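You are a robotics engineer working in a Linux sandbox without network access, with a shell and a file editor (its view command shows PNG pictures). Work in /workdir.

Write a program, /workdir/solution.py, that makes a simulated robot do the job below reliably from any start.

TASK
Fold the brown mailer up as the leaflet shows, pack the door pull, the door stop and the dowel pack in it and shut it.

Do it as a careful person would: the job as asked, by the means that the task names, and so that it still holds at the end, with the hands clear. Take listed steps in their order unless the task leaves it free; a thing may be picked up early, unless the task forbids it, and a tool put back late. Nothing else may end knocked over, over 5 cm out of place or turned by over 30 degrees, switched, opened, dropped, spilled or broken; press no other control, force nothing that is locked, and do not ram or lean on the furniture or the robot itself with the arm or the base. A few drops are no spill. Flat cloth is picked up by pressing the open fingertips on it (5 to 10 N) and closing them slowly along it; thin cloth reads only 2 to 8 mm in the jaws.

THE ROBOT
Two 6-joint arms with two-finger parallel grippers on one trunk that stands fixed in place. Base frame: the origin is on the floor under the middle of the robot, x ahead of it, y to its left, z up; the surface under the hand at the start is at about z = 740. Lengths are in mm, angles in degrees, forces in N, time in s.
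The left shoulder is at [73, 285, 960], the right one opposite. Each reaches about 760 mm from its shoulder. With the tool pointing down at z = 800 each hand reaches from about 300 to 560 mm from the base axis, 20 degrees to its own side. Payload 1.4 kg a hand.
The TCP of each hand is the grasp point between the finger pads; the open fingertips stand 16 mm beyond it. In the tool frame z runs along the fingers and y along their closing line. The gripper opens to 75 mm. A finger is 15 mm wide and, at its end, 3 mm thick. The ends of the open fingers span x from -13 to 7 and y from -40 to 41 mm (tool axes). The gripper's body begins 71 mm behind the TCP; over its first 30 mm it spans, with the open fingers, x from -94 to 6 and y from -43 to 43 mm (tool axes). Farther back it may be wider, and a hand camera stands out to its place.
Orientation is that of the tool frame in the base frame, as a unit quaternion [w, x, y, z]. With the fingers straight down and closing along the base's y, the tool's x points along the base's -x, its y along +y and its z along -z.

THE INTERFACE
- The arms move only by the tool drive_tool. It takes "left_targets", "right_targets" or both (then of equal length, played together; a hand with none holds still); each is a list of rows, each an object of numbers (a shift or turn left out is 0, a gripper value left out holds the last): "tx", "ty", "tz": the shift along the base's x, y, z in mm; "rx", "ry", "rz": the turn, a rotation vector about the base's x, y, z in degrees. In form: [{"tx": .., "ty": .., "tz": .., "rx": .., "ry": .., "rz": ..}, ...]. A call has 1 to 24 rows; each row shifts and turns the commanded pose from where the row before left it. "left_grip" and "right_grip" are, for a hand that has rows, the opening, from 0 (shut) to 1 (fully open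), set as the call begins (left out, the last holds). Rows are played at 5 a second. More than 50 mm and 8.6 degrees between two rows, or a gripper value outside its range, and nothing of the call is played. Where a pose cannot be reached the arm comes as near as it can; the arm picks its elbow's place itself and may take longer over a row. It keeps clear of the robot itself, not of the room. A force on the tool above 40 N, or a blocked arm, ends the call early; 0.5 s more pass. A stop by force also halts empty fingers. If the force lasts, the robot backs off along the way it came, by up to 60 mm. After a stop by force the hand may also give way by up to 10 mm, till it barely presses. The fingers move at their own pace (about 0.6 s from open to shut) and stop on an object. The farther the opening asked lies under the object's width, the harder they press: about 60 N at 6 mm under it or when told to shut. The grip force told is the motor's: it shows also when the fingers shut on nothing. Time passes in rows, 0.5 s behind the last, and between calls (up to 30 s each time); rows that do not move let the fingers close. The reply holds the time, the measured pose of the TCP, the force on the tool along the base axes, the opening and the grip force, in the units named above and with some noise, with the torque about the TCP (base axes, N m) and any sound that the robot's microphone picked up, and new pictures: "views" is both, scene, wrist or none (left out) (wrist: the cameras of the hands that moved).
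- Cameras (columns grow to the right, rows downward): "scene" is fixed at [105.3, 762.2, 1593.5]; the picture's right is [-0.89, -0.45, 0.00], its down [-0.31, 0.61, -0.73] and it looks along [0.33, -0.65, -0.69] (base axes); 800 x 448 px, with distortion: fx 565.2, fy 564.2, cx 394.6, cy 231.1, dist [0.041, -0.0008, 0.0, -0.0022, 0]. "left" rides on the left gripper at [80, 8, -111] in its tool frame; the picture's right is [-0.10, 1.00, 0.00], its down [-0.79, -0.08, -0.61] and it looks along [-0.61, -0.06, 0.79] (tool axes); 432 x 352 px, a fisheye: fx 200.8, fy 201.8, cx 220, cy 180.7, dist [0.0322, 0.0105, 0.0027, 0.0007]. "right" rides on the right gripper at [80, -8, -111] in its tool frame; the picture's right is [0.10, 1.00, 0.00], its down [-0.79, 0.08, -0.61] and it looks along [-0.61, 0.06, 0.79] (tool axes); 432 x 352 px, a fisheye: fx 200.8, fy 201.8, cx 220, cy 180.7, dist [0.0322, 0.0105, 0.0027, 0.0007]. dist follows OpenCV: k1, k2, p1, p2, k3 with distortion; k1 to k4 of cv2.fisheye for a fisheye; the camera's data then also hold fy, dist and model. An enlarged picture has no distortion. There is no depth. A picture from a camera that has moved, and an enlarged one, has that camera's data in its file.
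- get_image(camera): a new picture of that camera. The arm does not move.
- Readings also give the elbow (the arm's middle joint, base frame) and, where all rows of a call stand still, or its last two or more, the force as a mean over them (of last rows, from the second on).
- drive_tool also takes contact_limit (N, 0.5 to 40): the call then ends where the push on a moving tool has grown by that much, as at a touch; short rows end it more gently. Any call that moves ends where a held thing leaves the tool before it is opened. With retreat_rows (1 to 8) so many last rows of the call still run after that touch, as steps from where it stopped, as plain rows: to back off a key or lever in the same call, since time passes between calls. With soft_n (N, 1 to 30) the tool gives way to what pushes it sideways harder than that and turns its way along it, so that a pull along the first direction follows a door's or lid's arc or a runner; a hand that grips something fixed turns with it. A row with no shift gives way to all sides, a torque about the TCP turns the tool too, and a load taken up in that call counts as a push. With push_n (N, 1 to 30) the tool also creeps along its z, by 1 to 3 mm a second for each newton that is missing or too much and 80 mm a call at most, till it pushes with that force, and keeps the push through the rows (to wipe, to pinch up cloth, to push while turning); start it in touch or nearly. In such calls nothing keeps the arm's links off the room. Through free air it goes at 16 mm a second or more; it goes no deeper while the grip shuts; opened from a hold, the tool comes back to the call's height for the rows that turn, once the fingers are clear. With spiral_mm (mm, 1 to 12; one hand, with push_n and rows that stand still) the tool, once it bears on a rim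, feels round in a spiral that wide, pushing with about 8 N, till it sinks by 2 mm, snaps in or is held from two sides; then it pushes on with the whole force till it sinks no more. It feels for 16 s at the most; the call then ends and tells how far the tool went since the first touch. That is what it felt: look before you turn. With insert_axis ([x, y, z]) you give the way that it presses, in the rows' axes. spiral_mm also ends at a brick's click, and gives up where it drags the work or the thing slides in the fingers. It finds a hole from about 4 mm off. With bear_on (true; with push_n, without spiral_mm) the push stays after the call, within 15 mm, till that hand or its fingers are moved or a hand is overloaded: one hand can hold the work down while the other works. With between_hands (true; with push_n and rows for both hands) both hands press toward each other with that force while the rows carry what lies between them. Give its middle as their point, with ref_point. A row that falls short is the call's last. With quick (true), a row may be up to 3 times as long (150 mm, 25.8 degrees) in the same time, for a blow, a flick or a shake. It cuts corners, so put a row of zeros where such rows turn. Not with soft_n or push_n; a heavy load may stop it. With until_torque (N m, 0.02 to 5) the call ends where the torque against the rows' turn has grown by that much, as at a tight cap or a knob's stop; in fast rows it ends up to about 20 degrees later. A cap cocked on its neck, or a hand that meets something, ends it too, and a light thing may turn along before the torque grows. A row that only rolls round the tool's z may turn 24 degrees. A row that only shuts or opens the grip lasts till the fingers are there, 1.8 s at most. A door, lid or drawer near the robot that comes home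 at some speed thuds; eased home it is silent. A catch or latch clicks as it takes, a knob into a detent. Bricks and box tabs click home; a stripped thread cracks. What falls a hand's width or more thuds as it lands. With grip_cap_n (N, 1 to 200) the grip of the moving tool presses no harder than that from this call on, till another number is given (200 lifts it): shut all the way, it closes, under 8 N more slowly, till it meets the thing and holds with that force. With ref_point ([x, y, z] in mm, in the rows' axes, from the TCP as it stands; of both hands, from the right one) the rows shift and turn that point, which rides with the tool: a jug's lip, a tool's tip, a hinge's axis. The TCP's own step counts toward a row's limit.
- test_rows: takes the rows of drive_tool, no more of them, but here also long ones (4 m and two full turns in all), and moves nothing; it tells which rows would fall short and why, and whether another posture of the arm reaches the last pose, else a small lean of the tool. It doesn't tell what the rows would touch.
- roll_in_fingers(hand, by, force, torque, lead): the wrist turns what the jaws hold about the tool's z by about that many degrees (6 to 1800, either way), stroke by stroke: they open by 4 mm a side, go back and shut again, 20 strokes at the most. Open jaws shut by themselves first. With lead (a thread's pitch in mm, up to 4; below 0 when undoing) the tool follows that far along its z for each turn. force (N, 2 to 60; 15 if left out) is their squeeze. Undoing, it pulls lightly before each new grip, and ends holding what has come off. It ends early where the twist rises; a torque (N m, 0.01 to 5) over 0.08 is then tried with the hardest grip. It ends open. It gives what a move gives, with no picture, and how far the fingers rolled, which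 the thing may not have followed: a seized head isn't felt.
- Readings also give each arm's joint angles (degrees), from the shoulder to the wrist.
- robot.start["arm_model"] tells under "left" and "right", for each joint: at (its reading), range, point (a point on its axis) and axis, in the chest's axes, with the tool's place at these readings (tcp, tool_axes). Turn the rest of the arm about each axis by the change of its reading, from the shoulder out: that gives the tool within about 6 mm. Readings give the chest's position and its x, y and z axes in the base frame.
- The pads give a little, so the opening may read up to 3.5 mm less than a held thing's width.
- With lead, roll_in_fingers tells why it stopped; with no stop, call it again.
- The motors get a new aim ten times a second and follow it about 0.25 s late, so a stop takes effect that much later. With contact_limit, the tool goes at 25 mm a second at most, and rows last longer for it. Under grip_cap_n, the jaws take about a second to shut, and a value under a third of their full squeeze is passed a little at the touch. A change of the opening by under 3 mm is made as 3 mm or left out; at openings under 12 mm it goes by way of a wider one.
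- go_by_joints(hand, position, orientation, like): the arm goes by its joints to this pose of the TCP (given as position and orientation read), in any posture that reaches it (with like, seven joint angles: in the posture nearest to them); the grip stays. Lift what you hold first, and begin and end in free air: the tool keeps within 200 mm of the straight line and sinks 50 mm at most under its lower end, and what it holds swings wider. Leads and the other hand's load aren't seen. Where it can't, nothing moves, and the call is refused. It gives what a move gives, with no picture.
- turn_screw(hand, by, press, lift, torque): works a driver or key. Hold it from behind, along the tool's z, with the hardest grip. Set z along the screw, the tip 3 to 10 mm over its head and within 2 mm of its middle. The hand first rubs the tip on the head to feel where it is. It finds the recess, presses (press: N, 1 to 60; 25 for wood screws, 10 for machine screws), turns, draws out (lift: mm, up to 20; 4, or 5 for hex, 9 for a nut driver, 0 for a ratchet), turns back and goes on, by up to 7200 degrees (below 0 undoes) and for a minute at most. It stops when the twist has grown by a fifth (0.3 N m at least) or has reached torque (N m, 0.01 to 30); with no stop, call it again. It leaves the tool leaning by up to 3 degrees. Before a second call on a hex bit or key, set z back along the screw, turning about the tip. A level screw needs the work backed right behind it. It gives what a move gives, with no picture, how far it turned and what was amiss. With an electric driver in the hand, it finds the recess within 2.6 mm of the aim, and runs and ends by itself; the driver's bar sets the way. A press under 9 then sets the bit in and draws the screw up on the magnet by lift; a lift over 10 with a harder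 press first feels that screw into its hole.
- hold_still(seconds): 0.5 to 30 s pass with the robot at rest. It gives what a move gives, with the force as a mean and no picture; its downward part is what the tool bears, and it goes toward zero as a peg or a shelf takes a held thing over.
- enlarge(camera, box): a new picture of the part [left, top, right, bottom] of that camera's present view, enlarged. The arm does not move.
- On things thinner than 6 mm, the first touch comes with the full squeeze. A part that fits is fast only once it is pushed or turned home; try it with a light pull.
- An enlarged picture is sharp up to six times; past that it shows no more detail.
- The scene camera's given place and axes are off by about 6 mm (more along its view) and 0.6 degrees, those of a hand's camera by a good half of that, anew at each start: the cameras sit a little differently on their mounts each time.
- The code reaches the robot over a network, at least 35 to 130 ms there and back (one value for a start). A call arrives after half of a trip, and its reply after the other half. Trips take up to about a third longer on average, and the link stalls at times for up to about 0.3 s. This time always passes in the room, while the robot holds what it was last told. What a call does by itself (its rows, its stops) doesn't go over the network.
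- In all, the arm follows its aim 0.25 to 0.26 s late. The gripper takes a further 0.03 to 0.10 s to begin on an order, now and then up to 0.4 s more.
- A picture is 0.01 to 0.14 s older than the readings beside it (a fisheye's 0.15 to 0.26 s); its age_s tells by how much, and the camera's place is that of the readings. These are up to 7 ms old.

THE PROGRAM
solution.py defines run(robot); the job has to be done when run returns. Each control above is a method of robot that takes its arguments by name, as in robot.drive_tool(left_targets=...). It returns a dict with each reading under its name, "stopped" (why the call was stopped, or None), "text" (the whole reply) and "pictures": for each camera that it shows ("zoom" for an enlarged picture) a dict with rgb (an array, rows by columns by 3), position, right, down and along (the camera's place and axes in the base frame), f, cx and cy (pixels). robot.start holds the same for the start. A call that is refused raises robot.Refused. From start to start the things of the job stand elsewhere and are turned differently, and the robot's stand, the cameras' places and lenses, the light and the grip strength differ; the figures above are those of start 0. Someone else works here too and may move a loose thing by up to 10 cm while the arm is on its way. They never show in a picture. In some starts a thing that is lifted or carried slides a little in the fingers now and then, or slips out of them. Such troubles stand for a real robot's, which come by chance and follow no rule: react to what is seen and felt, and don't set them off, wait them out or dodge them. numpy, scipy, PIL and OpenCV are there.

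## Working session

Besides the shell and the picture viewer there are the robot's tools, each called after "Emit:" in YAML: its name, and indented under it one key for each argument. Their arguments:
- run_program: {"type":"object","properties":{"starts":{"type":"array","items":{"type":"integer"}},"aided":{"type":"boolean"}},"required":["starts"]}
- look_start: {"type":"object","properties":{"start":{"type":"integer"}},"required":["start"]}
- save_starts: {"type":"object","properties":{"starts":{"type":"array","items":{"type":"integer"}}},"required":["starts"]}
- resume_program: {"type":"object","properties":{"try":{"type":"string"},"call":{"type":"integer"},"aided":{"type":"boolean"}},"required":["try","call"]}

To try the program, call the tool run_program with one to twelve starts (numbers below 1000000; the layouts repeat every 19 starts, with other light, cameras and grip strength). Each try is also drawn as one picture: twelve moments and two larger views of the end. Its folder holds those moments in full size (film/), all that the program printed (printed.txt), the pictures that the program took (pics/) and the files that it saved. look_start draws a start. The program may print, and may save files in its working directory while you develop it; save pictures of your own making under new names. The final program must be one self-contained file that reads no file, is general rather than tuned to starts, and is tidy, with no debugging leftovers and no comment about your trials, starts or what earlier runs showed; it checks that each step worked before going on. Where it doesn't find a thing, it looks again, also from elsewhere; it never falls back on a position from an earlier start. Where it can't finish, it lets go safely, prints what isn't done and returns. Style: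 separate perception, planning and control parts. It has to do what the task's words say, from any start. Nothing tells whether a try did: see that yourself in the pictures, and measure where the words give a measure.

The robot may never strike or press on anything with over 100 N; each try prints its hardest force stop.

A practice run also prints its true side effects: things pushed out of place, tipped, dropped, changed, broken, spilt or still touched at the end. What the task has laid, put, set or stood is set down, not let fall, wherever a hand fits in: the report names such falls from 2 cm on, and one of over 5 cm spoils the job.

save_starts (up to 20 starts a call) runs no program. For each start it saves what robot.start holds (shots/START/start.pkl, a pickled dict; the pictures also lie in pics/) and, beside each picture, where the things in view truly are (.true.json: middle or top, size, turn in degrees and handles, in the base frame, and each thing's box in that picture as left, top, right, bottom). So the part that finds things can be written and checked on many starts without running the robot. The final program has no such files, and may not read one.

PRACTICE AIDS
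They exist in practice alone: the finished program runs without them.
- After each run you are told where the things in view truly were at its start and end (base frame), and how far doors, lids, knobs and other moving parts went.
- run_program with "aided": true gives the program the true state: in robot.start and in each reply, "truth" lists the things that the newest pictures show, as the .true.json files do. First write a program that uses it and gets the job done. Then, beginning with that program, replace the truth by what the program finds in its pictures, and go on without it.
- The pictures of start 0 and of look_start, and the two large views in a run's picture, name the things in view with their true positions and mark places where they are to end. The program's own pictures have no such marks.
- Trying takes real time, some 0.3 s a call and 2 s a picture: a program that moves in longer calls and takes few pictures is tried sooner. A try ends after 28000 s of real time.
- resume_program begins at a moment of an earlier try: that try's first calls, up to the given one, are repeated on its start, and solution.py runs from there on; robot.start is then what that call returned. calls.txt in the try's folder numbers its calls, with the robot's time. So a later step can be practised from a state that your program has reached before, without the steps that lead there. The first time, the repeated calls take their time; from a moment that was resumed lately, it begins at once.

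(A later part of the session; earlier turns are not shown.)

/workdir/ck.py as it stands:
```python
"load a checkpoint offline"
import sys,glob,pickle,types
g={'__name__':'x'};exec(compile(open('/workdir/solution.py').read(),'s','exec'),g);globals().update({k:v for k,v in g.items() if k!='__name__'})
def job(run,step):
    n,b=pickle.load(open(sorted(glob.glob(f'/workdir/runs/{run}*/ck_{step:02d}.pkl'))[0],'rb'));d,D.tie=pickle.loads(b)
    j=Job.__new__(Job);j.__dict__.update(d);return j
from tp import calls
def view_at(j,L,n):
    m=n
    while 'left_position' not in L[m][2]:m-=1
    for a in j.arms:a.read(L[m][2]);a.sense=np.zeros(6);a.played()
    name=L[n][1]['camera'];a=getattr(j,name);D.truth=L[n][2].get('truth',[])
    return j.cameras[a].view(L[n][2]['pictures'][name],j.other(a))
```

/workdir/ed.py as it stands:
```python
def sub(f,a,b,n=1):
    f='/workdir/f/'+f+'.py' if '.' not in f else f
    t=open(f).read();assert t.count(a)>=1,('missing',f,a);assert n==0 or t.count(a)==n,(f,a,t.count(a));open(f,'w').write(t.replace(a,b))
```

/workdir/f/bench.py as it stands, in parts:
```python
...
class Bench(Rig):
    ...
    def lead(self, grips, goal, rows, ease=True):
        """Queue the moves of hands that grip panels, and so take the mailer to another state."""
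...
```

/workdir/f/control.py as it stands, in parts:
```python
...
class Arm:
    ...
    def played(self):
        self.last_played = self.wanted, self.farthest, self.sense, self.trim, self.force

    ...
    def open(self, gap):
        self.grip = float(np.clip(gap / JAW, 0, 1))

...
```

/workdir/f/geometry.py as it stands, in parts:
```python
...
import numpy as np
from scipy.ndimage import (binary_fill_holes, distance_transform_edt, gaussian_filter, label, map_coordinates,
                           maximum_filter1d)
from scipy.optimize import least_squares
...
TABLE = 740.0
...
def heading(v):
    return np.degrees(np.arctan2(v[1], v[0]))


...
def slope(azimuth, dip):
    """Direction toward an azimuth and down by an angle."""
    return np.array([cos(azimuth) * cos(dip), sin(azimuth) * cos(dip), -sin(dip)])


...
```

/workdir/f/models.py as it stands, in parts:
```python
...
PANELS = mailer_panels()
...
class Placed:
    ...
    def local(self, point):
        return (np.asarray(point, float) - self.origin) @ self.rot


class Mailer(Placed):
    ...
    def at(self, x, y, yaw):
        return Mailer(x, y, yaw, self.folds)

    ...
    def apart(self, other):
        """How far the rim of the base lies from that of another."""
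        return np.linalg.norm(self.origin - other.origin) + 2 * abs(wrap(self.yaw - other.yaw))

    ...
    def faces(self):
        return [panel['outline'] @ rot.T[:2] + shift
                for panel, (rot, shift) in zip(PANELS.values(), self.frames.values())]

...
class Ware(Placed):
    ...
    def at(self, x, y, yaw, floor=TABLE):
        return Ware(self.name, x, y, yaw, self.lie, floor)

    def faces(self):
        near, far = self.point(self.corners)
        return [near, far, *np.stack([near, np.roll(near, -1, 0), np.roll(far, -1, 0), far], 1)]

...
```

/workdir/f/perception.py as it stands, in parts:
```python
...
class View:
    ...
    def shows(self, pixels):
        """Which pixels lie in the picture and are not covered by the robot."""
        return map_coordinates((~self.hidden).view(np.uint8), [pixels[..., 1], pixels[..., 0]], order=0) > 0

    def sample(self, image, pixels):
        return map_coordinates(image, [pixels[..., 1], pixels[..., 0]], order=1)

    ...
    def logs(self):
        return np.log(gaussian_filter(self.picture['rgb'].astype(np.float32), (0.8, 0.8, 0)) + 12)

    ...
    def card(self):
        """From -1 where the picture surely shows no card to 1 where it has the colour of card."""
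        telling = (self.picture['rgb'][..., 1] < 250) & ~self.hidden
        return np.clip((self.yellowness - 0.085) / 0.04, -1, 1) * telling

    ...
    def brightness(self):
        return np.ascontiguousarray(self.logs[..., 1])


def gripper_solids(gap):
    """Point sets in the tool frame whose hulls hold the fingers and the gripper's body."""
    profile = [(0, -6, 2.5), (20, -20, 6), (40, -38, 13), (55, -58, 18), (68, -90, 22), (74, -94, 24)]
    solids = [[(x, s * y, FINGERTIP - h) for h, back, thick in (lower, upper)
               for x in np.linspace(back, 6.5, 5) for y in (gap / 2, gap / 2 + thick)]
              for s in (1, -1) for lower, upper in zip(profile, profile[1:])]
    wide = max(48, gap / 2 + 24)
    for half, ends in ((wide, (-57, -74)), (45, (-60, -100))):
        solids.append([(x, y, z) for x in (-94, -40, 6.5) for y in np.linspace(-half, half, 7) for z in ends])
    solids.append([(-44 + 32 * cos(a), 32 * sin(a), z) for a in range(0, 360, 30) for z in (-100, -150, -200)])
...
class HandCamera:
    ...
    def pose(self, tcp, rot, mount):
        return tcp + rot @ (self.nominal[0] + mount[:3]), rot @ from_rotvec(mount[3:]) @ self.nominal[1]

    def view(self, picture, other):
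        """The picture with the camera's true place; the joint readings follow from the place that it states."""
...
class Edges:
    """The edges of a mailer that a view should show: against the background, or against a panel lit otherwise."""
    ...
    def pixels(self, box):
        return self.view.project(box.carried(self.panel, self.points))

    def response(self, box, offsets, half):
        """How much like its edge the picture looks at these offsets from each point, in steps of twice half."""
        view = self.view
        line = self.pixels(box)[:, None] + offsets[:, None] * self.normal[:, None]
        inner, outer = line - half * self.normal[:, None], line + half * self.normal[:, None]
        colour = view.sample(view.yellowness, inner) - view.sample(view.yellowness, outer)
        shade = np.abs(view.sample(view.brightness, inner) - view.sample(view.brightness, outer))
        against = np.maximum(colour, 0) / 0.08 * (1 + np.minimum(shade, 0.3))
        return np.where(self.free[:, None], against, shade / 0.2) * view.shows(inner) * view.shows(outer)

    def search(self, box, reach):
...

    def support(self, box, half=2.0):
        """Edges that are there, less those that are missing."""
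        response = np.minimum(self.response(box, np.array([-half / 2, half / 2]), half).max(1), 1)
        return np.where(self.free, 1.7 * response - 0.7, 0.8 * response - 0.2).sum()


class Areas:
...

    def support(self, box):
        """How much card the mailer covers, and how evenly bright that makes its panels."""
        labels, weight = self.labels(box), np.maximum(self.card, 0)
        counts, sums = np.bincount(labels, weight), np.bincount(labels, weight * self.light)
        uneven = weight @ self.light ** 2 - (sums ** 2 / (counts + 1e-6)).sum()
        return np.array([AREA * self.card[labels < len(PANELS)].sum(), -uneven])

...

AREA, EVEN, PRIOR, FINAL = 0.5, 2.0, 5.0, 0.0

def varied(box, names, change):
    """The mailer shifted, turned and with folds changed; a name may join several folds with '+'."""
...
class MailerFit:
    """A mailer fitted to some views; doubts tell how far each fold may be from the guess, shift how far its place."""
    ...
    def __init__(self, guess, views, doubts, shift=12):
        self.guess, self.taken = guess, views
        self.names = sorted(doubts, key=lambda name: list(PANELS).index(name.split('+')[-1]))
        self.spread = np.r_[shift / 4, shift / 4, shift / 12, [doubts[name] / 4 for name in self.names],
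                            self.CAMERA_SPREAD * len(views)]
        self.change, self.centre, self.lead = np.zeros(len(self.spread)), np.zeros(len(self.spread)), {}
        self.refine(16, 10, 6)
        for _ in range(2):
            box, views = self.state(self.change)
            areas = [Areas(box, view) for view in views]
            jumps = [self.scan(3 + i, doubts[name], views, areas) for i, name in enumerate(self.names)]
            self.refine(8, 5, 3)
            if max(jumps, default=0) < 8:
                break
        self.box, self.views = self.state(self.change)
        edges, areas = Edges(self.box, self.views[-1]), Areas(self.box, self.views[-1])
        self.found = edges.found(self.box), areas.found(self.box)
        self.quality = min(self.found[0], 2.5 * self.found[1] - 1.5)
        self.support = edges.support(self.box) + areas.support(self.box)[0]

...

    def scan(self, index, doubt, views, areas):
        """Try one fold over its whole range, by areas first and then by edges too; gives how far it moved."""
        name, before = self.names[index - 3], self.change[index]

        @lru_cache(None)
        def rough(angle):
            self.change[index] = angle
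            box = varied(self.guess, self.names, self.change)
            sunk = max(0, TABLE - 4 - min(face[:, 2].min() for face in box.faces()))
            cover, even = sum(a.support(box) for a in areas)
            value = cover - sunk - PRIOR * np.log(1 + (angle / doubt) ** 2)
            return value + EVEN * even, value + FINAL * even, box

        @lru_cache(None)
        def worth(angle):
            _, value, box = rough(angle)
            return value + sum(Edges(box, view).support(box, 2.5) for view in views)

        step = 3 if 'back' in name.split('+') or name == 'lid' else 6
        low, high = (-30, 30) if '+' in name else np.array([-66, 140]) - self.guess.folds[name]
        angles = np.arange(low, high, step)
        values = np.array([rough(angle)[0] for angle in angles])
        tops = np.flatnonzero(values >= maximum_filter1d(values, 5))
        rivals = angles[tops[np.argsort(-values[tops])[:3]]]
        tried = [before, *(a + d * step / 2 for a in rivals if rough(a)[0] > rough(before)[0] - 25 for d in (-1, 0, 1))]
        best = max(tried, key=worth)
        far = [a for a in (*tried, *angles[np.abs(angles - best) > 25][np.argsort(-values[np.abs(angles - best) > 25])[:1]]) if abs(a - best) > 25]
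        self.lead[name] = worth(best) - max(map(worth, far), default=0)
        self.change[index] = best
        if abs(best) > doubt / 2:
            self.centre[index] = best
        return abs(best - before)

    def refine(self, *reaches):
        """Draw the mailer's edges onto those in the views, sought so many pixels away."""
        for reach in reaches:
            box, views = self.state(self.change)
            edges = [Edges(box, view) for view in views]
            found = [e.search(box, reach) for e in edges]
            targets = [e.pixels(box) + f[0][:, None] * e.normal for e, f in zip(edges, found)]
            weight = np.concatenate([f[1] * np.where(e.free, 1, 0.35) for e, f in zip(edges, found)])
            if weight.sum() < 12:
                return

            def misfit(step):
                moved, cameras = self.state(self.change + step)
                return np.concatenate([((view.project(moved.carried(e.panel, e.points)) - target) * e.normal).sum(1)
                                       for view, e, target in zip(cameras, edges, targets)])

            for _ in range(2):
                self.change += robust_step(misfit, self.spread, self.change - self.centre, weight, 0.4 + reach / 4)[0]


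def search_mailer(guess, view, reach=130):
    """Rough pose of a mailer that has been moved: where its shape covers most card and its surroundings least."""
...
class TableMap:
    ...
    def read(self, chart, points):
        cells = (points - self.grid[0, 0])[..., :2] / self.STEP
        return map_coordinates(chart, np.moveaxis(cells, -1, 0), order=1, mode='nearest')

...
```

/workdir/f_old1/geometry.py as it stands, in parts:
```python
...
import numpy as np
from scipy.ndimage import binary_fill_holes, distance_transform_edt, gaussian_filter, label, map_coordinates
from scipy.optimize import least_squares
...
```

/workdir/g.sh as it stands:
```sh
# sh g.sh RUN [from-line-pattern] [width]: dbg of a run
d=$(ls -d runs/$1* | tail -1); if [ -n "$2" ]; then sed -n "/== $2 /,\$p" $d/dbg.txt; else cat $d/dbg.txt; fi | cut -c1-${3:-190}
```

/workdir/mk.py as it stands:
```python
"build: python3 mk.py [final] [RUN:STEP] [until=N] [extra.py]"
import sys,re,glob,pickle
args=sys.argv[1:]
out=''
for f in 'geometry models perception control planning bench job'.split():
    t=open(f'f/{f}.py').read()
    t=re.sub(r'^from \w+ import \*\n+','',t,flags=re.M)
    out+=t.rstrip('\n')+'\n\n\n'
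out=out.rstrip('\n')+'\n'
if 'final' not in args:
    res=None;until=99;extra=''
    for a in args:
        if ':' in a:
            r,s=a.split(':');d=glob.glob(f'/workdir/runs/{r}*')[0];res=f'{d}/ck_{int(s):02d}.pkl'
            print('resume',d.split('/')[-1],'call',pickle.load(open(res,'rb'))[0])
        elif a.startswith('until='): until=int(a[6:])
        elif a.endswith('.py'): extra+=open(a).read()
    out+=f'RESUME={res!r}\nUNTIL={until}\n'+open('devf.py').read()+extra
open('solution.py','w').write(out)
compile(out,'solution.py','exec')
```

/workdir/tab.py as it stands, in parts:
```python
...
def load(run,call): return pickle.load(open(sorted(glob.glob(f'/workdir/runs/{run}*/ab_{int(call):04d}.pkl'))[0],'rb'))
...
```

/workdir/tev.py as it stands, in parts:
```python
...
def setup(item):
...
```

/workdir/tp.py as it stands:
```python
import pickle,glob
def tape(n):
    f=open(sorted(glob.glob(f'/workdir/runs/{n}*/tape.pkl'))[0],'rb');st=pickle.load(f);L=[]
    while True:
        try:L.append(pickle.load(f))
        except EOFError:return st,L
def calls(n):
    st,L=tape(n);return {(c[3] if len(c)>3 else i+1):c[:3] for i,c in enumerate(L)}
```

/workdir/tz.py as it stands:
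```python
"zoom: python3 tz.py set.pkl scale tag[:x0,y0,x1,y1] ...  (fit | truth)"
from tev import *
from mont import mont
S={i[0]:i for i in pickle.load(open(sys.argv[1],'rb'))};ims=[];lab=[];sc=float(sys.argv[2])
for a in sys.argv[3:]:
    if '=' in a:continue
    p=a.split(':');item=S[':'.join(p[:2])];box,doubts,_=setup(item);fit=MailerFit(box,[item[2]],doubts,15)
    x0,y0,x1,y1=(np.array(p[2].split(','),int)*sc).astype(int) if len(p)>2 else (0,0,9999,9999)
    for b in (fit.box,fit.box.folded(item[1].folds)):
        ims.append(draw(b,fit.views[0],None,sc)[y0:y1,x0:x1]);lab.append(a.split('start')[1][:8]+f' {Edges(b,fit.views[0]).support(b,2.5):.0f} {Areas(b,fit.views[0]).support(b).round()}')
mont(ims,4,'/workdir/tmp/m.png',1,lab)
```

View /workdir/tmp/m.png

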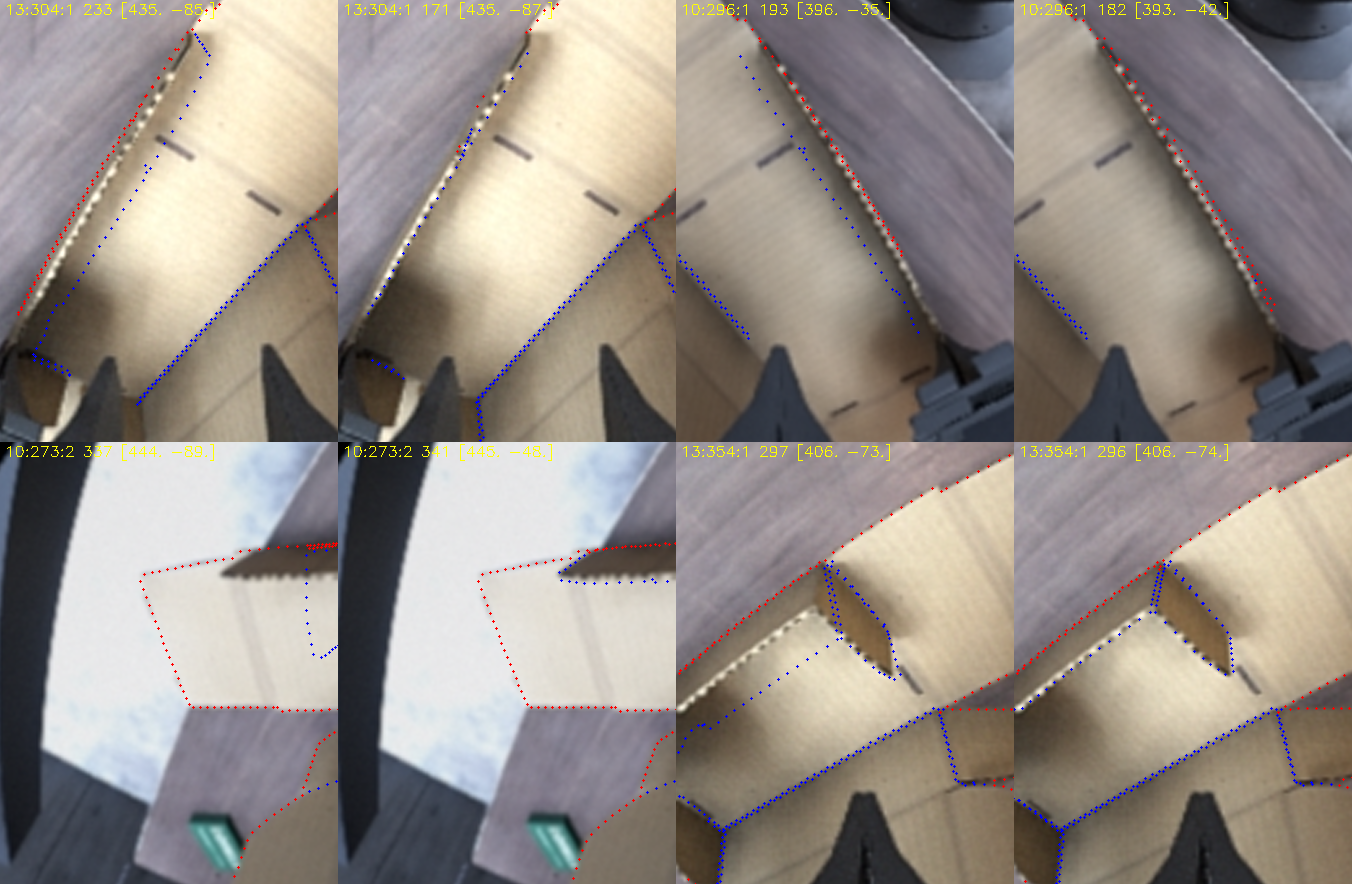

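```bash
cd /workdir && python3 - <<'EOF'
from ed import sub
sub('perception','''        return np.ascontiguousarray(self.logs[..., 1])
''','''        return np.ascontiguousarray(self.logs[..., 1])

    @cached_property
    def detail(self):
        """The brightness without its soft changes, such as those at the rims of shadows."""
        return self.brightness - gaussian_filter(self.brightness, 2.0)

    @cached_property
    def sharpness(self):
        """High on sharp steps in brightness and on the fluted edges of card."""
        return np.sqrt(gaussian_filter(self.detail ** 2, 1.2))
''')
sub('perception','''        shade = np.abs(view.sample(view.brightness, inner) - view.sample(view.brightness, outer))
        against = np.maximum(colour, 0) / 0.08 * (1 + np.minimum(shade, 0.3))
        return np.where(self.free[:, None], against, shade / 0.2) * view.shows(inner) * view.shows(outer)
''','''        shade = np.abs(view.sample(view.detail, inner) - view.sample(view.detail, outer))
        against = np.maximum(colour, 0) / 0.08 * (1 + np.minimum(2 * shade, 0.3))
        return np.where(self.free[:, None], against, shade / SHADE) * view.shows(inner) * view.shows(outer)
''')
sub('perception','''        response = np.minimum(self.response(box, np.array([-half / 2, half / 2]), half).max(1), 1)
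        return np.where(self.free, 1.7 * response - 0.7, 0.8 * response - 0.2).sum()
''','''        pixels = self.pixels(box)
        outer = np.minimum(self.response(box, np.array([-half / 2, half / 2]), half).max(1), 1)
        inner = np.minimum(self.view.sample(self.view.sharpness, pixels) / SHARP, 1)
        worth = np.where(self.free, np.maximum(1.7 * outer - 0.7, inner - 0.7), (1 + MISS) * inner - MISS)
        crowd = cKDTree(pixels).query_ball_point(pixels, 3, return_length=True)
        return (worth / crowd).sum()
''')
sub('perception','AREA, EVEN, PRIOR, FINAL = 0.5, 2.0, 5.0, 0.0','AREA, EVEN, PRIOR, FINAL, SHADE, SHARP, MISS = 0.5, 2.0, 4.0, 0.0, 0.09, 0.04, 0.6')
EOF
python3 mk.py && python3 tev.py tmp/dset.pkl; python3 tev.py tmp/dset.pkl quiet FINAL=0.7;python3 tev.py tmp/dset.pkl quiet SHARP=0.025; python3 tev.py tmp/dset.pkl quiet SHARP=0.06
```

```text
BAD 086_start13:128 q0.95,0.99 d4 *Rfe=18(-0)g85/5
BAD 086_start13:168 q0.96,0.99 d4 back=28(24)g25/194
BAD 086_start13:178 q0.97,0.99 d4 back=29(24)g28/195 lid=-5(-1)g-5/116
BAD 087_start0:176 q0.98,0.99 d1 Rbe=11(-1)g11/5
BAD 087_start0:179 q0.92,0.98 d2 Rw=13(1)g-6/3 front=42(26)g27/1 Lfe=30(0)g30/4
ok  087_start0:192 q0.85,0.89 d1 
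BAD 087_start0:204 q0.97,0.97 d2 *Rfe=34(0)g85/24
BAD 087_start0:207 q0.88,0.96 d2 lid=-9(-14)g-15/123 *Lfe=85(0)g85/3
ok  087_start0:236 q0.80,0.85 d2 
BAD 087_start0:246 q0.89,0.95 d2 *Rfe=22(0)g85/21
BAD 087_start10:241 q0.99,0.99 d1 back=25(21)g19/137
BAD 087_start10:260 q0.91,0.98 d0 *Rbe=85(-36)g85/13
BAD 087_start10:273 q0.81,0.98 d4 *Rfe=87(-1)g85/1
BAD 087_start10:287 q0.74,0.99 d3 Rfe=-14(-1)g-16/4
BAD 087_start10:335 q0.96,0.98 d2 *front=100(86)g106/44
BAD 087_start10:343 q0.98,1.00 d3 *Lfe=89(-1)g85/4
BAD 087_start10:348 q0.96,0.98 d3 lid=-5(0)g-4/7
BAD 087_start10:361 q0.98,0.99 d3 *Rfe=0(88)g0/4
BAD 087_start10:375 q0.96,0.99 d1 lid=-5(0)g-12/8
BAD 087_start10:377 q0.85,0.99 d3 Rw=-28(0)g7/1
BAD 087_start10:424 q0.94,0.98 d1 tuck=-11(0)g4/10 Rw=-13(0)g-15/6
BAD 087_start10:426 q0.97,0.99 d2 Rw=14(0)g14/3
BAD 087_start10:436 q0.93,0.98 d1 *Lfe=-5(70)g0/8 back=80(84)g82/128 Rw=10(0)g11/6
BAD 087_start10:438 q0.97,0.99 d3 lid=6(0)g3/80 Rfe=67(88)g65/7 Rw=17(0)g17/3
BAD 087_start10:448 q0.93,0.99 d2 tuck=-11(0)g-11/10 *Lfe=-5(70)g0/8 Rw=-13(0)g-13/5
BAD 087_start10:450 q0.94,0.98 d1 Rfe=78(88)g77/5
BAD 087_start13:266 q0.97,0.99 d2 *Lbe=86(-34)g85/4
BAD 087_start13:304 q0.96,0.99 d1 *Rbe=-0(92)g0/1
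BAD 087_start13:312 q0.96,0.99 d2 *Lfe=86(-1)g85/3
BAD 087_start13:354 q0.99,0.98 d1 *front=107(88)g108/24
BAD 087_start13:368 q0.96,1.00 d3 Rbe=102(92)g89/13
BAD 087_start13:370 q0.98,0.99 d3 Lfe=98(86)g99/1
127 files; bad 30 | plain 704 >9: 17 >20: 3 | gross 42 >9: 15 >20: 12 | cpu 0.67 1.95
127 files; bad 30 | plain 704 >9: 19 >20: 3 | gross 42 >9: 14 >20: 10 | cpu 0.67 1.91
127 files; bad 32 | plain 704 >9: 19 >20: 5 | gross 42 >9: 17 >20: 12 | cpu 0.65 2.09
127 files; bad 30 | plain 704 >9: 17 >20: 4 | gross 42 >9: 14 >20: 10 | cpu 0.69 2.07
```

```bash
cd /workdir && python3 - <<'EOF'
from ed import sub
t=open('f/perception.py').read()
a=t.index('    def scan(self, index');b=t.index('    def refine(self')
t=t[:a]+'''    def scan(self, index, doubt, views, areas):
        """Try a fold over its whole range, by areas and, where those leave it open, by edges; gives how far it went."""
        name, before = self.names[index - 3], self.change[index]

        @lru_cache(None)
        def rough(angle):
            self.change[index] = angle
            box = varied(self.guess, self.names, self.change)
            sunk = max(0, TABLE - 4 - min(face[:, 2].min() for face in box.faces()))
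            return sum(a.support(box) for a in areas) - sunk - 4 * np.log(1 + (angle / doubt) ** 2), box

        @lru_cache(None)
        def worth(angle):
            value, box = rough(angle)
            return value + sum(Edges(box, view).support(box) for view in views)

        low, high = (-30, 30) if '+' in name else np.array([-66, 140]) - self.guess.folds[name]
        angles = sorted(np.arange(low, high, 2.5 if name.endswith(('back', 'lid')) else 5), key=lambda a: -rough(a)[0])
        rivals = [angle for angle in angles[:40 if doubt >= 15 else 5] if rough(angle)[0] > rough(before)[0] - 40]
        best = max([before, *rivals], key=worth)
        others = [angle for angle in angles if abs(angle - best) > 22]
        self.lead[name] = worth(best) - max(worth(angle) for angle in others if angle in [others[0], *rivals])
        self.change[index] = best
        self.centre[index] = best * (abs(best) > doubt / 2)
        return abs(best - before)

'''+t[b:]
open('f/perception.py','w').write(t)
sub('perception','''        """How much card the mailer covers, and how evenly bright that makes its panels."""
''','')
sub('perception','return np.array([AREA * self.card[labels < len(PANELS)].sum(), -uneven])','return self.card[labels < len(PANELS)].sum() / 2 - EVEN * uneven')
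sub('perception','AREA, EVEN, PRIOR, FINAL, SHADE, SHARP, MISS = 0.5, 2.0, 4.0, 0.0, 0.09, 0.04, 0.6','EVEN=0.7')
sub('perception','shade / SHADE','shade / 0.09')
sub('perception','/ SHARP, 1)','/ 0.045, 1)')
sub('perception','(1 + MISS) * inner - MISS','1.6 * inner - 0.6')
sub('perception','areas.support(self.box)[0]','areas.support(self.box)')
sub('perception','def support(self, box, half=2.0):','def support(self, box):')
sub('perception','np.array([-half / 2, half / 2]), half)','np.array([-1.25, 1.25]), 2.5)')
sub('geometry','''from scipy.ndimage import (binary_fill_holes, distance_transform_edt, gaussian_filter, label, map_coordinates,
                           maximum_filter1d)''','from scipy.ndimage import binary_fill_holes, distance_transform_edt, gaussian_filter, label, map_coordinates')
sub('tz.py','support(b,2.5)','support(b)')
EOF
cat > tsr.py <<'EOF'
"large displacement test"
from tev import *
def one2(item):
    tag,tb,view,F,_,_=item;box,doubts,gross=setup(item);r=np.random.default_rng(zlib.crc32(tag.encode())+5)
    sh=r.uniform(20,100)*slope(r.uniform(0,360),0);box=tb.at(tb.x+sh[0],tb.y+sh[1],tb.yaw+r.uniform(-20,20));doubts={k:7 for k in doubts}
    f0=MailerFit(box,[view],doubts,15);t=time.process_time();s=search_mailer(box,view);t=time.process_time()-t;f1=MailerFit(s,[view],doubts,20)
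    return tag,f0.box.apart(tb),f0.quality,s.apart(tb),f1.box.apart(tb),f1.quality,f1.support-f0.support,t
if __name__=='__main__':
    with Pool(2) as p:R=p.map(one2,pickle.load(open(sys.argv[1],'rb')),4)
    for r in R:
        if r[1]>12 and r[2]>.6 or r[4]>12:print(r[0],np.round(r[1:],2).tolist())
    print(np.mean([r[-1] for r in R]))
EOF
python3 mk.py && python3 tev.py tmp/dset.pkl | grep -v '/[0-9] *$' ; python3 tsr.py tmp/dset.pkl
```

```text
BAD 086_start13:103 q0.98,0.99 d4 *Rfe=10(0)g85/10
ok  086_start13:154 q0.74,0.97 d2 
BAD 086_start13:168 q0.96,0.99 d4 back=28(24)g25/172
BAD 086_start13:178 q0.97,0.99 d4 back=29(24)g28/180
BAD 087_start0:176 q0.99,0.99 d1 tuck=-10(0)g-15/33 lid=-4(2)g-5/76 Rw=13(1)g-6/3 back=107(99)g95/309 Rbe=15(-1)g11/20
BAD 087_start0:218 q0.88,0.95 d6 
BAD 087_start0:232 q0.82,0.93 d1 lid=-27(-21)g-21/29
ok  087_start0:236 q0.79,0.85 d1 
BAD 087_start0:246 q0.88,0.95 d2 *Rfe=16(0)g85/10
BAD 087_start10:241 q0.99,0.99 d1 back=25(21)g19/137
BAD 087_start10:260 q0.92,0.96 d1 *Rbe=85(-36)g85/11
BAD 087_start10:335 q0.96,0.98 d2 *front=102(86)g106/36
BAD 087_start13:368 q0.96,1.00 d4 lid=-4(0)g-1/22
127 files; bad 33 | plain 704 >9: 20 >20: 5 | gross 42 >9: 14 >20: 11 | cpu 1.0 3.46
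086_start13:130 [99.45, 0.16, 21.65, 13.56, 0.51, 347.12, 0.33]
086_start13:180 [94.52, 0.09, 28.66, 20.05, 0.64, 651.96, 0.36]
087_start0:105 [81.8, 0.02, 196.79, 192.63, 0.24, 70.4, 0.28]
087_start0:153 [36.67, 0.49, 60.75, 60.88, 0.54, -68.12, 0.37]
087_start0:207 [86.94, 0.64, 5.07, 4.6, 0.88, 101.97, 0.37]
087_start0:251 [108.57, 0.16, 25.95, 21.82, 0.82, 263.32, 0.43]
087_start10:215 [19.74, 0.71, 9.4, 2.21, 0.97, 92.47, 0.37]
087_start10:248 [64.79, 0.15, 205.48, 205.45, 0.16, 26.5, 0.35]
087_start10:263 [106.48, 0.24, 32.76, 29.63, 0.61, 139.96, 0.36]
087_start10:426 [71.7, 0.63, 36.62, 5.75, 0.95, 259.28, 0.41]
087_start13:258 [102.33, 0.05, 40.23, 15.77, 0.68, 647.82, 0.36]
087_start13:304 [44.91, 0.65, 8.71, 1.36, 0.96, 93.18, 0.36]
087_start13:325 [39.43, 0.6, 30.03, 2.31, 0.97, 199.87, 0.33]
087_start13:368 [12.02, 0.69, 9.72, 3.31, 0.96, 55.24, 0.39]
087_start13:400 [19.81, 0.62, 22.05, 1.29, 0.96, 94.88, 0.37]
0.3599073636220476
```

```bash
cd /workdir && grep -n "158\|150\|143" y1.py | head; cat rc.py; for s in 13 10 0; do grep -i "back wall\|back ear" runs/087_start$s/*.txt | grep -v dbg | cut -c1-260 | head -5; done; ls runs/087_start10 | grep -v 'ab_\|ck_'; sh g.sh 087_start10 8 | grep -v '   true ' | head -14
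```

```text
1:BACK=[(17,65,272,24,.5,0),(42,65,272,13,1,0),(63,65,189,9,1.2,0),(85,65,150,8,2,0),(110,60,118,7,2.5,0),(142,55,116,4,4,0),(160,55,116,4,4,0)]
17:    for a,F in((135,3),(143,7),(150,14),(158,22)):
"readings of calls: python3 rc.py RUN first last [hand]"
import sys,numpy as np
from tp import calls
np.set_printoptions(precision=1,suppress=True,linewidth=200)
L=calls(sys.argv[1])
for n in range(int(sys.argv[2]),int(sys.argv[3])+1):
    name,k,r=L[n]
    if isinstance(r,str):print(n,name,r);continue
    s=f"{n} {name[:5]} t={r.get('t',0):.1f}"
    for h in sys.argv[4:] or ('left','right'):
        if h+'_position' in r and (h+'_targets' in k or len(sys.argv)>4):
            s+=f" {h[0]}[{len(k.get(h+'_targets',[]))}] {np.array(r[h+'_position'])} F{np.array(r[h+'_wrist_force'])} gap {r[h+'_finger_gap']} g{r[h+'_gripper_force']}"
    print(s)
runs/087_start0/printed.txt:Stopped, because a move was cut short. Not done: fold the front wall up; fold the right back ear in; fold the right front ear in; fold the left back ear in; fold the left front ear in; roll the left side wall over; click the left ta
calls.txt
dbg.txt
film
film.png
pics
printed.txt
solution.py
tape.pkl
[241] == 8 fold the back wall up  t=549 cpu=19
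[245] see q 0.87 423 -36 -138 d [-0.5  0.6] -0.1 front=26(32) back=24(21)
[248] see q 0.93 425 -42 -138 d [2.6 3.8] 1.0 front=26(29) back=22(21)
[260] see q 0.93 423 -35 -138 d [-3.5 -0.4] 0.5 front=26(26) back=97(96) Rbe=2(-36)
[260] == 9 fold the front wall up  t=619 cpu=21
[263] see q 0.76 422 -35 -138 d [-3.3 -0.8] 0.9 front=27(26) back=96(96) Rbe=4(-36)
[273] see q 0.73 427 -41 -140 d [-1.   3.1] 0.5 front=70(82) back=91(90) Rbe=3(-36) Lbe=-0(-36)
[273] SETBACK the front wall did not stay up ['fold_front_wall:2203']
[273]  l tip [  6.6 -77.3 199.5] err [-1.9 -1.5 -4.6] [-1.   0.7  0.8] gap 0.0
[273]  r tip [410.4 216.5 216.4] err [ 0.  -0.1 -3.6] [-0.2  0.   0. ] gap 0.0
[274]  TRUE 424 -39 -140.7 tilt 0 back=90 front=82 Lbe=-36 Rbe=-36
[283] see q 0.79 429 -39 -141 d [-4.1  2.9] 0.1 front=83(82) back=91(90) Rbe=-2(-36)
[283] == 10 fold the right back ear in  t=682 cpu=26
[287] see q 0.42 0.55 420 -42 -141 d [ 4.5 -0.8] -0.2 front=82(82) back=89(90) Rbe=-4 Lbe=-13(-36)
```

```bash
cd /workdir && cat > t_b.py <<'EOF'
from ck import *
for run,st,a,b in(('087_start10',8,249,258),('087_start13',8,221,230),('087_start10',9,264,271),('087_start13',9,236,242)):
    j=job(run,st);L=calls(run)
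    box=pickle.load(open(sorted(f for f in glob.glob(f'runs/{run}/ab_*') if int(f[-8:-4])<=a)[-1],'rb'))[4][0]
    for n in range(a,b+1):
        name,k,r=L[n]
        if 'left_position' not in r:continue
        for x in j.arms:x.read(r);x.sense=np.zeros(6);x.played()
        arm=j.right if st==8 else j.left;p=box.local(arm.pose()[0]);dv=(64-p[1]) if st==8 else p[1]+64
        print(run,n,name,len(k.get(arm.name+'_targets',[])),p,'ang',round(180-heading((dv,p[2]-1.5)),1),np.array(r[arm.name+'_wrist_force']))
EOF
python3 t_b.py; cat runs/087_start10/printed.txt | tail -20 | cut -c1-300
```

```text
087_start10 249 drive_tool 24 [ 66.  128.7 106.8] ang 58.4 [ 0.8 -1.3  0.3]
087_start10 250 drive_tool 13 [54.9 29.  57. ] ang 122.2 [ 2.5 -0.5  4.1]
087_start10 251 drive_tool 0 [55.2 27.6 56.5] ang 123.5 [2.1 0.1 2.6]
087_start10 252 drive_tool 0 [55.3 27.3 56.3] ang 123.8 [3.  1.  1.8]
087_start10 253 drive_tool 0 [57.6 30.8 51.8] ang 123.4 [ 2.2 -0.3  2. ]
087_start10 254 drive_tool 0 [57.6 30.8 51.7] ang 123.5 [2.  0.2 1.8]
087_start10 255 drive_tool 13 [64.1 22.8 26.2] ang 149.0 [ 0.1 -7.2 26.3]
087_start10 256 hold_still 0 [64.2 16.  13.8] ang 165.6 [ 2.9 -1.1 17.8]
087_start10 257 drive_tool 20 [176.1 144.6 107.8] ang 52.8 [-0.6 -0.8 -1.2]
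087_start10 258 drive_tool 24 [ 62.5  28.2 365.6] ang 95.6 [-0.2  0.8 -1. ]
087_start13 221 drive_tool 24 [ 64.2 111.5 104.1] ang 65.1 [-0.6  0.5  1.4]
087_start13 222 drive_tool 12 [54.6 26.  57.2] ang 124.3 [3.6 0.5 2. ]
087_start13 223 drive_tool 0 [54.8 25.3 56.5] ang 125.1 [3.8 1.1 2.5]
087_start13 224 drive_tool 0 [57.2 27.4 52.8] ang 125.5 [ 2.5 -0.4  0.5]
087_start13 225 drive_tool 0 [58.3 28.4 51.3] ang 125.5 [2.  0.2 1.2]
087_start13 226 drive_tool 0 [58.4 28.4 51.2] ang 125.6 [2.1 0.7 2.5]
087_start13 227 drive_tool 13 [64.  19.2 27.1] ang 150.3 [ 1.1 -6.5 27.1]
087_start13 228 hold_still 0 [64.3 12.1 15.3] ang 165.1 [ 3.5 -1.1 18.3]
087_start13 229 drive_tool 18 [179.1 139.8 108.2] ang 54.6 [-2.8  2.1  0.8]
087_start13 230 drive_tool 24 [ 93.6  32.7 268.4] ang 96.7 [-3.6  0.1 -1.4]
087_start10 264 drive_tool 0 [ -63.9 -156.     4.6] ang 1.9 [-0.9 -0.1  0.8]
087_start10 265 drive_tool 24 [-50.  -39.5  44.1] ang 119.9 [-5.6  3.7  3. ]
087_start10 266 drive_tool 6 [-50.3 -27.4  32.7] ang 139.6 [-6.   5.9  7.5]
087_start10 267 hold_still 0 [-50.4 -26.9  31.9] ang 140.7 [-5.7  6.2  7.9]
087_start10 268 drive_tool 13 [ -71.6 -117.2  120.4] ang 65.9 [-0.6 -0.1 -0.3]
087_start10 269 drive_tool 0 [ -68.9 -120.6  120. ] ang 64.5 [-0.3 -0.2 -1.6]
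087_start10 270 drive_tool 0 [ -69.7 -120.2  120.6] ang 64.7 [-0.1 -0.1 -0.8]
087_start10 271 drive_tool 0 [ -69.9 -120.1  120.9] ang 64.8 [ 0.2 -2.2 -1.3]
087_start13 236 drive_tool 0 [ -63.6 -155.1    2.4] ang 0.6 [-1.5  0.9  1.6]
087_start13 237 drive_tool 24 [-49.3 -43.2  45.9] ang 115.0 [-4.5  3.1  1.6]
087_start13 238 drive_tool 7 [-48.7 -28.5  29.1] ang 142.1 [-5.7  5.1  7.9]
087_start13 239 hold_still 0 [-48.7 -27.9  28.6] ang 143.1 [-4.7  4.4  6.8]
087_start13 240 drive_tool 13 [ -72.6 -111.1  123.4] ang 68.9 [-0.2 -1.  -2.2]
087_start13 241 drive_tool 0 [ -70.  -116.5  121.4] ang 66.4 [ 0.  -0.8 -1.7]
087_start13 242 drive_tool 0 [ -70.2 -115.9  122.2] ang 66.7 [-0.3  0.  -1.6]
```

```bash
cd /workdir && cat tplan.py tplan2.py | cut -c1-260; cat tp.py
```

```text
import sys;sys.path.insert(0,'/workdir/f')
from planning import *
import pickle,time
np.set_printoptions(precision=1,suppress=True,linewidth=200)
st=pickle.load(open('/workdir/shots/13/start.pkl','rb'));L,R=Arm('left',st),Arm('right',st)
M=pickle.load(open('/workdir/tmp/maps.pkl','rb'))
if __name__=='__main__':
  for s in map(int,sys.argv[1:]):
    T,b,W=M[s];t=time.time();P=Layout(T,L,R);print('==',s,round(time.time()-t,1))
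    for n,(nom,m) in P.stages.items():
        b=P.spots[n];sf=np.array(list(shortfalls(m(b),T)));d=np.array([b.x,b.y,b.yaw])-nom
        if d.any() or sf.sum()>0:print('  ',n,d,round(sf.sum(),1),{int(i):round(float(sf[i]),1) for i in np.flatnonzero(sf>.5)})
from tplan import *
out={}
for s in map(int,sys.argv[1:]):
    T,b,W=M[s];t=time.time();P=Layout(T,L,R);t1=time.time();goal=P.spots['walls']
    dev={n:(np.array([P.spots[n].x,P.spots[n].y,P.spots[n].yaw])-nom).astype(int).tolist() for n,(nom,m) in P.stages.items()}
    path=slide_path(b,goal,T);t2=time.time();txt=[];cur=b;ground=np.vstack([P.ground]+[p.cloud()[::3] for p in path[::2]]);paths=[]
    try:
        while cur.apart(goal)>3 and len(txt)<9:
            h,p=plan_stroke(slide_path(cur,goal,T),L,R,T);txt.append(f'{len(p)}:{h[:,:2].astype(int).tolist()}');cur=p[-1];paths+=p
    except Setback as e:txt.append('FAIL')
    print('==',s,f'{t1-t:.1f} {t2-t1:.1f} {time.time()-t2:.1f}s',{k:v for k,v in dev.items() if any(v)},len(path),*txt)
    G=cKDTree(ground[:,:2]);W=dict(W);W0=dict(W)
    for n,w in W.items():
        arm=L if w.y>0 else R;d=G.query(w.cloud()[:,:2])[0].min();t=time.time();msg=''
        if d<20:
            others=np.vstack([o.cloud() for k,o in W.items() if k!=n]);things=cKDTree(np.vstack([others,b.cloud(),T.cloud()]))
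            goals=parked(w,arm,ground,others,T);X=Transfer(arm,w,goals[:60],things);W[n]=X.goal
            msg+=f'park {X.cost:.0f}({goals[0][0]:.0f}) e{X.end} t{X.tilt} l{X.lean} -> {X.goal.x:.0f},{X.goal.y:.0f},{wrap(X.goal.yaw):.0f} {time.time()-t:.1f}s |'
        box=P.spots['right side'].folded(OPEN_BOX);w=W[n];t=time.time()
        things=cKDTree(np.vstack([box.cloud(),T.cloud()]))
        X=Transfer(arm,w,[(0,g) for g in packed(w,box,None)],things,(0,6,-6,12,-12,18,-18))
        print('    ',n[5:9],f'd={d:.0f} r={np.linalg.norm(W0[n].origin-arm.base):.0f}',msg,f'pack {X.cost:.0f} e{X.end} t{X.tilt} l{X.lean} pl{X.put_lean} at',box.local(X.goal.origin)[:2],f'{time.time()-t:.1f}s')
    out[s]=(ground,W0,W,paths,P.spots)
pickle.dump(out,open(f'/workdir/tmp/plan{sys.argv[1]}.pkl','wb'))
import pickle,glob
def tape(n):
    f=open(sorted(glob.glob(f'/workdir/runs/{n}*/tape.pkl'))[0],'rb');st=pickle.load(f);L=[]
    while True:
        try:L.append(pickle.load(f))
        except EOFError:return st,L
def calls(n):
    st,L=tape(n);return {(c[3] if len(c)>3 else i+1):c[:3] for i,c in enumerate(L)}
```

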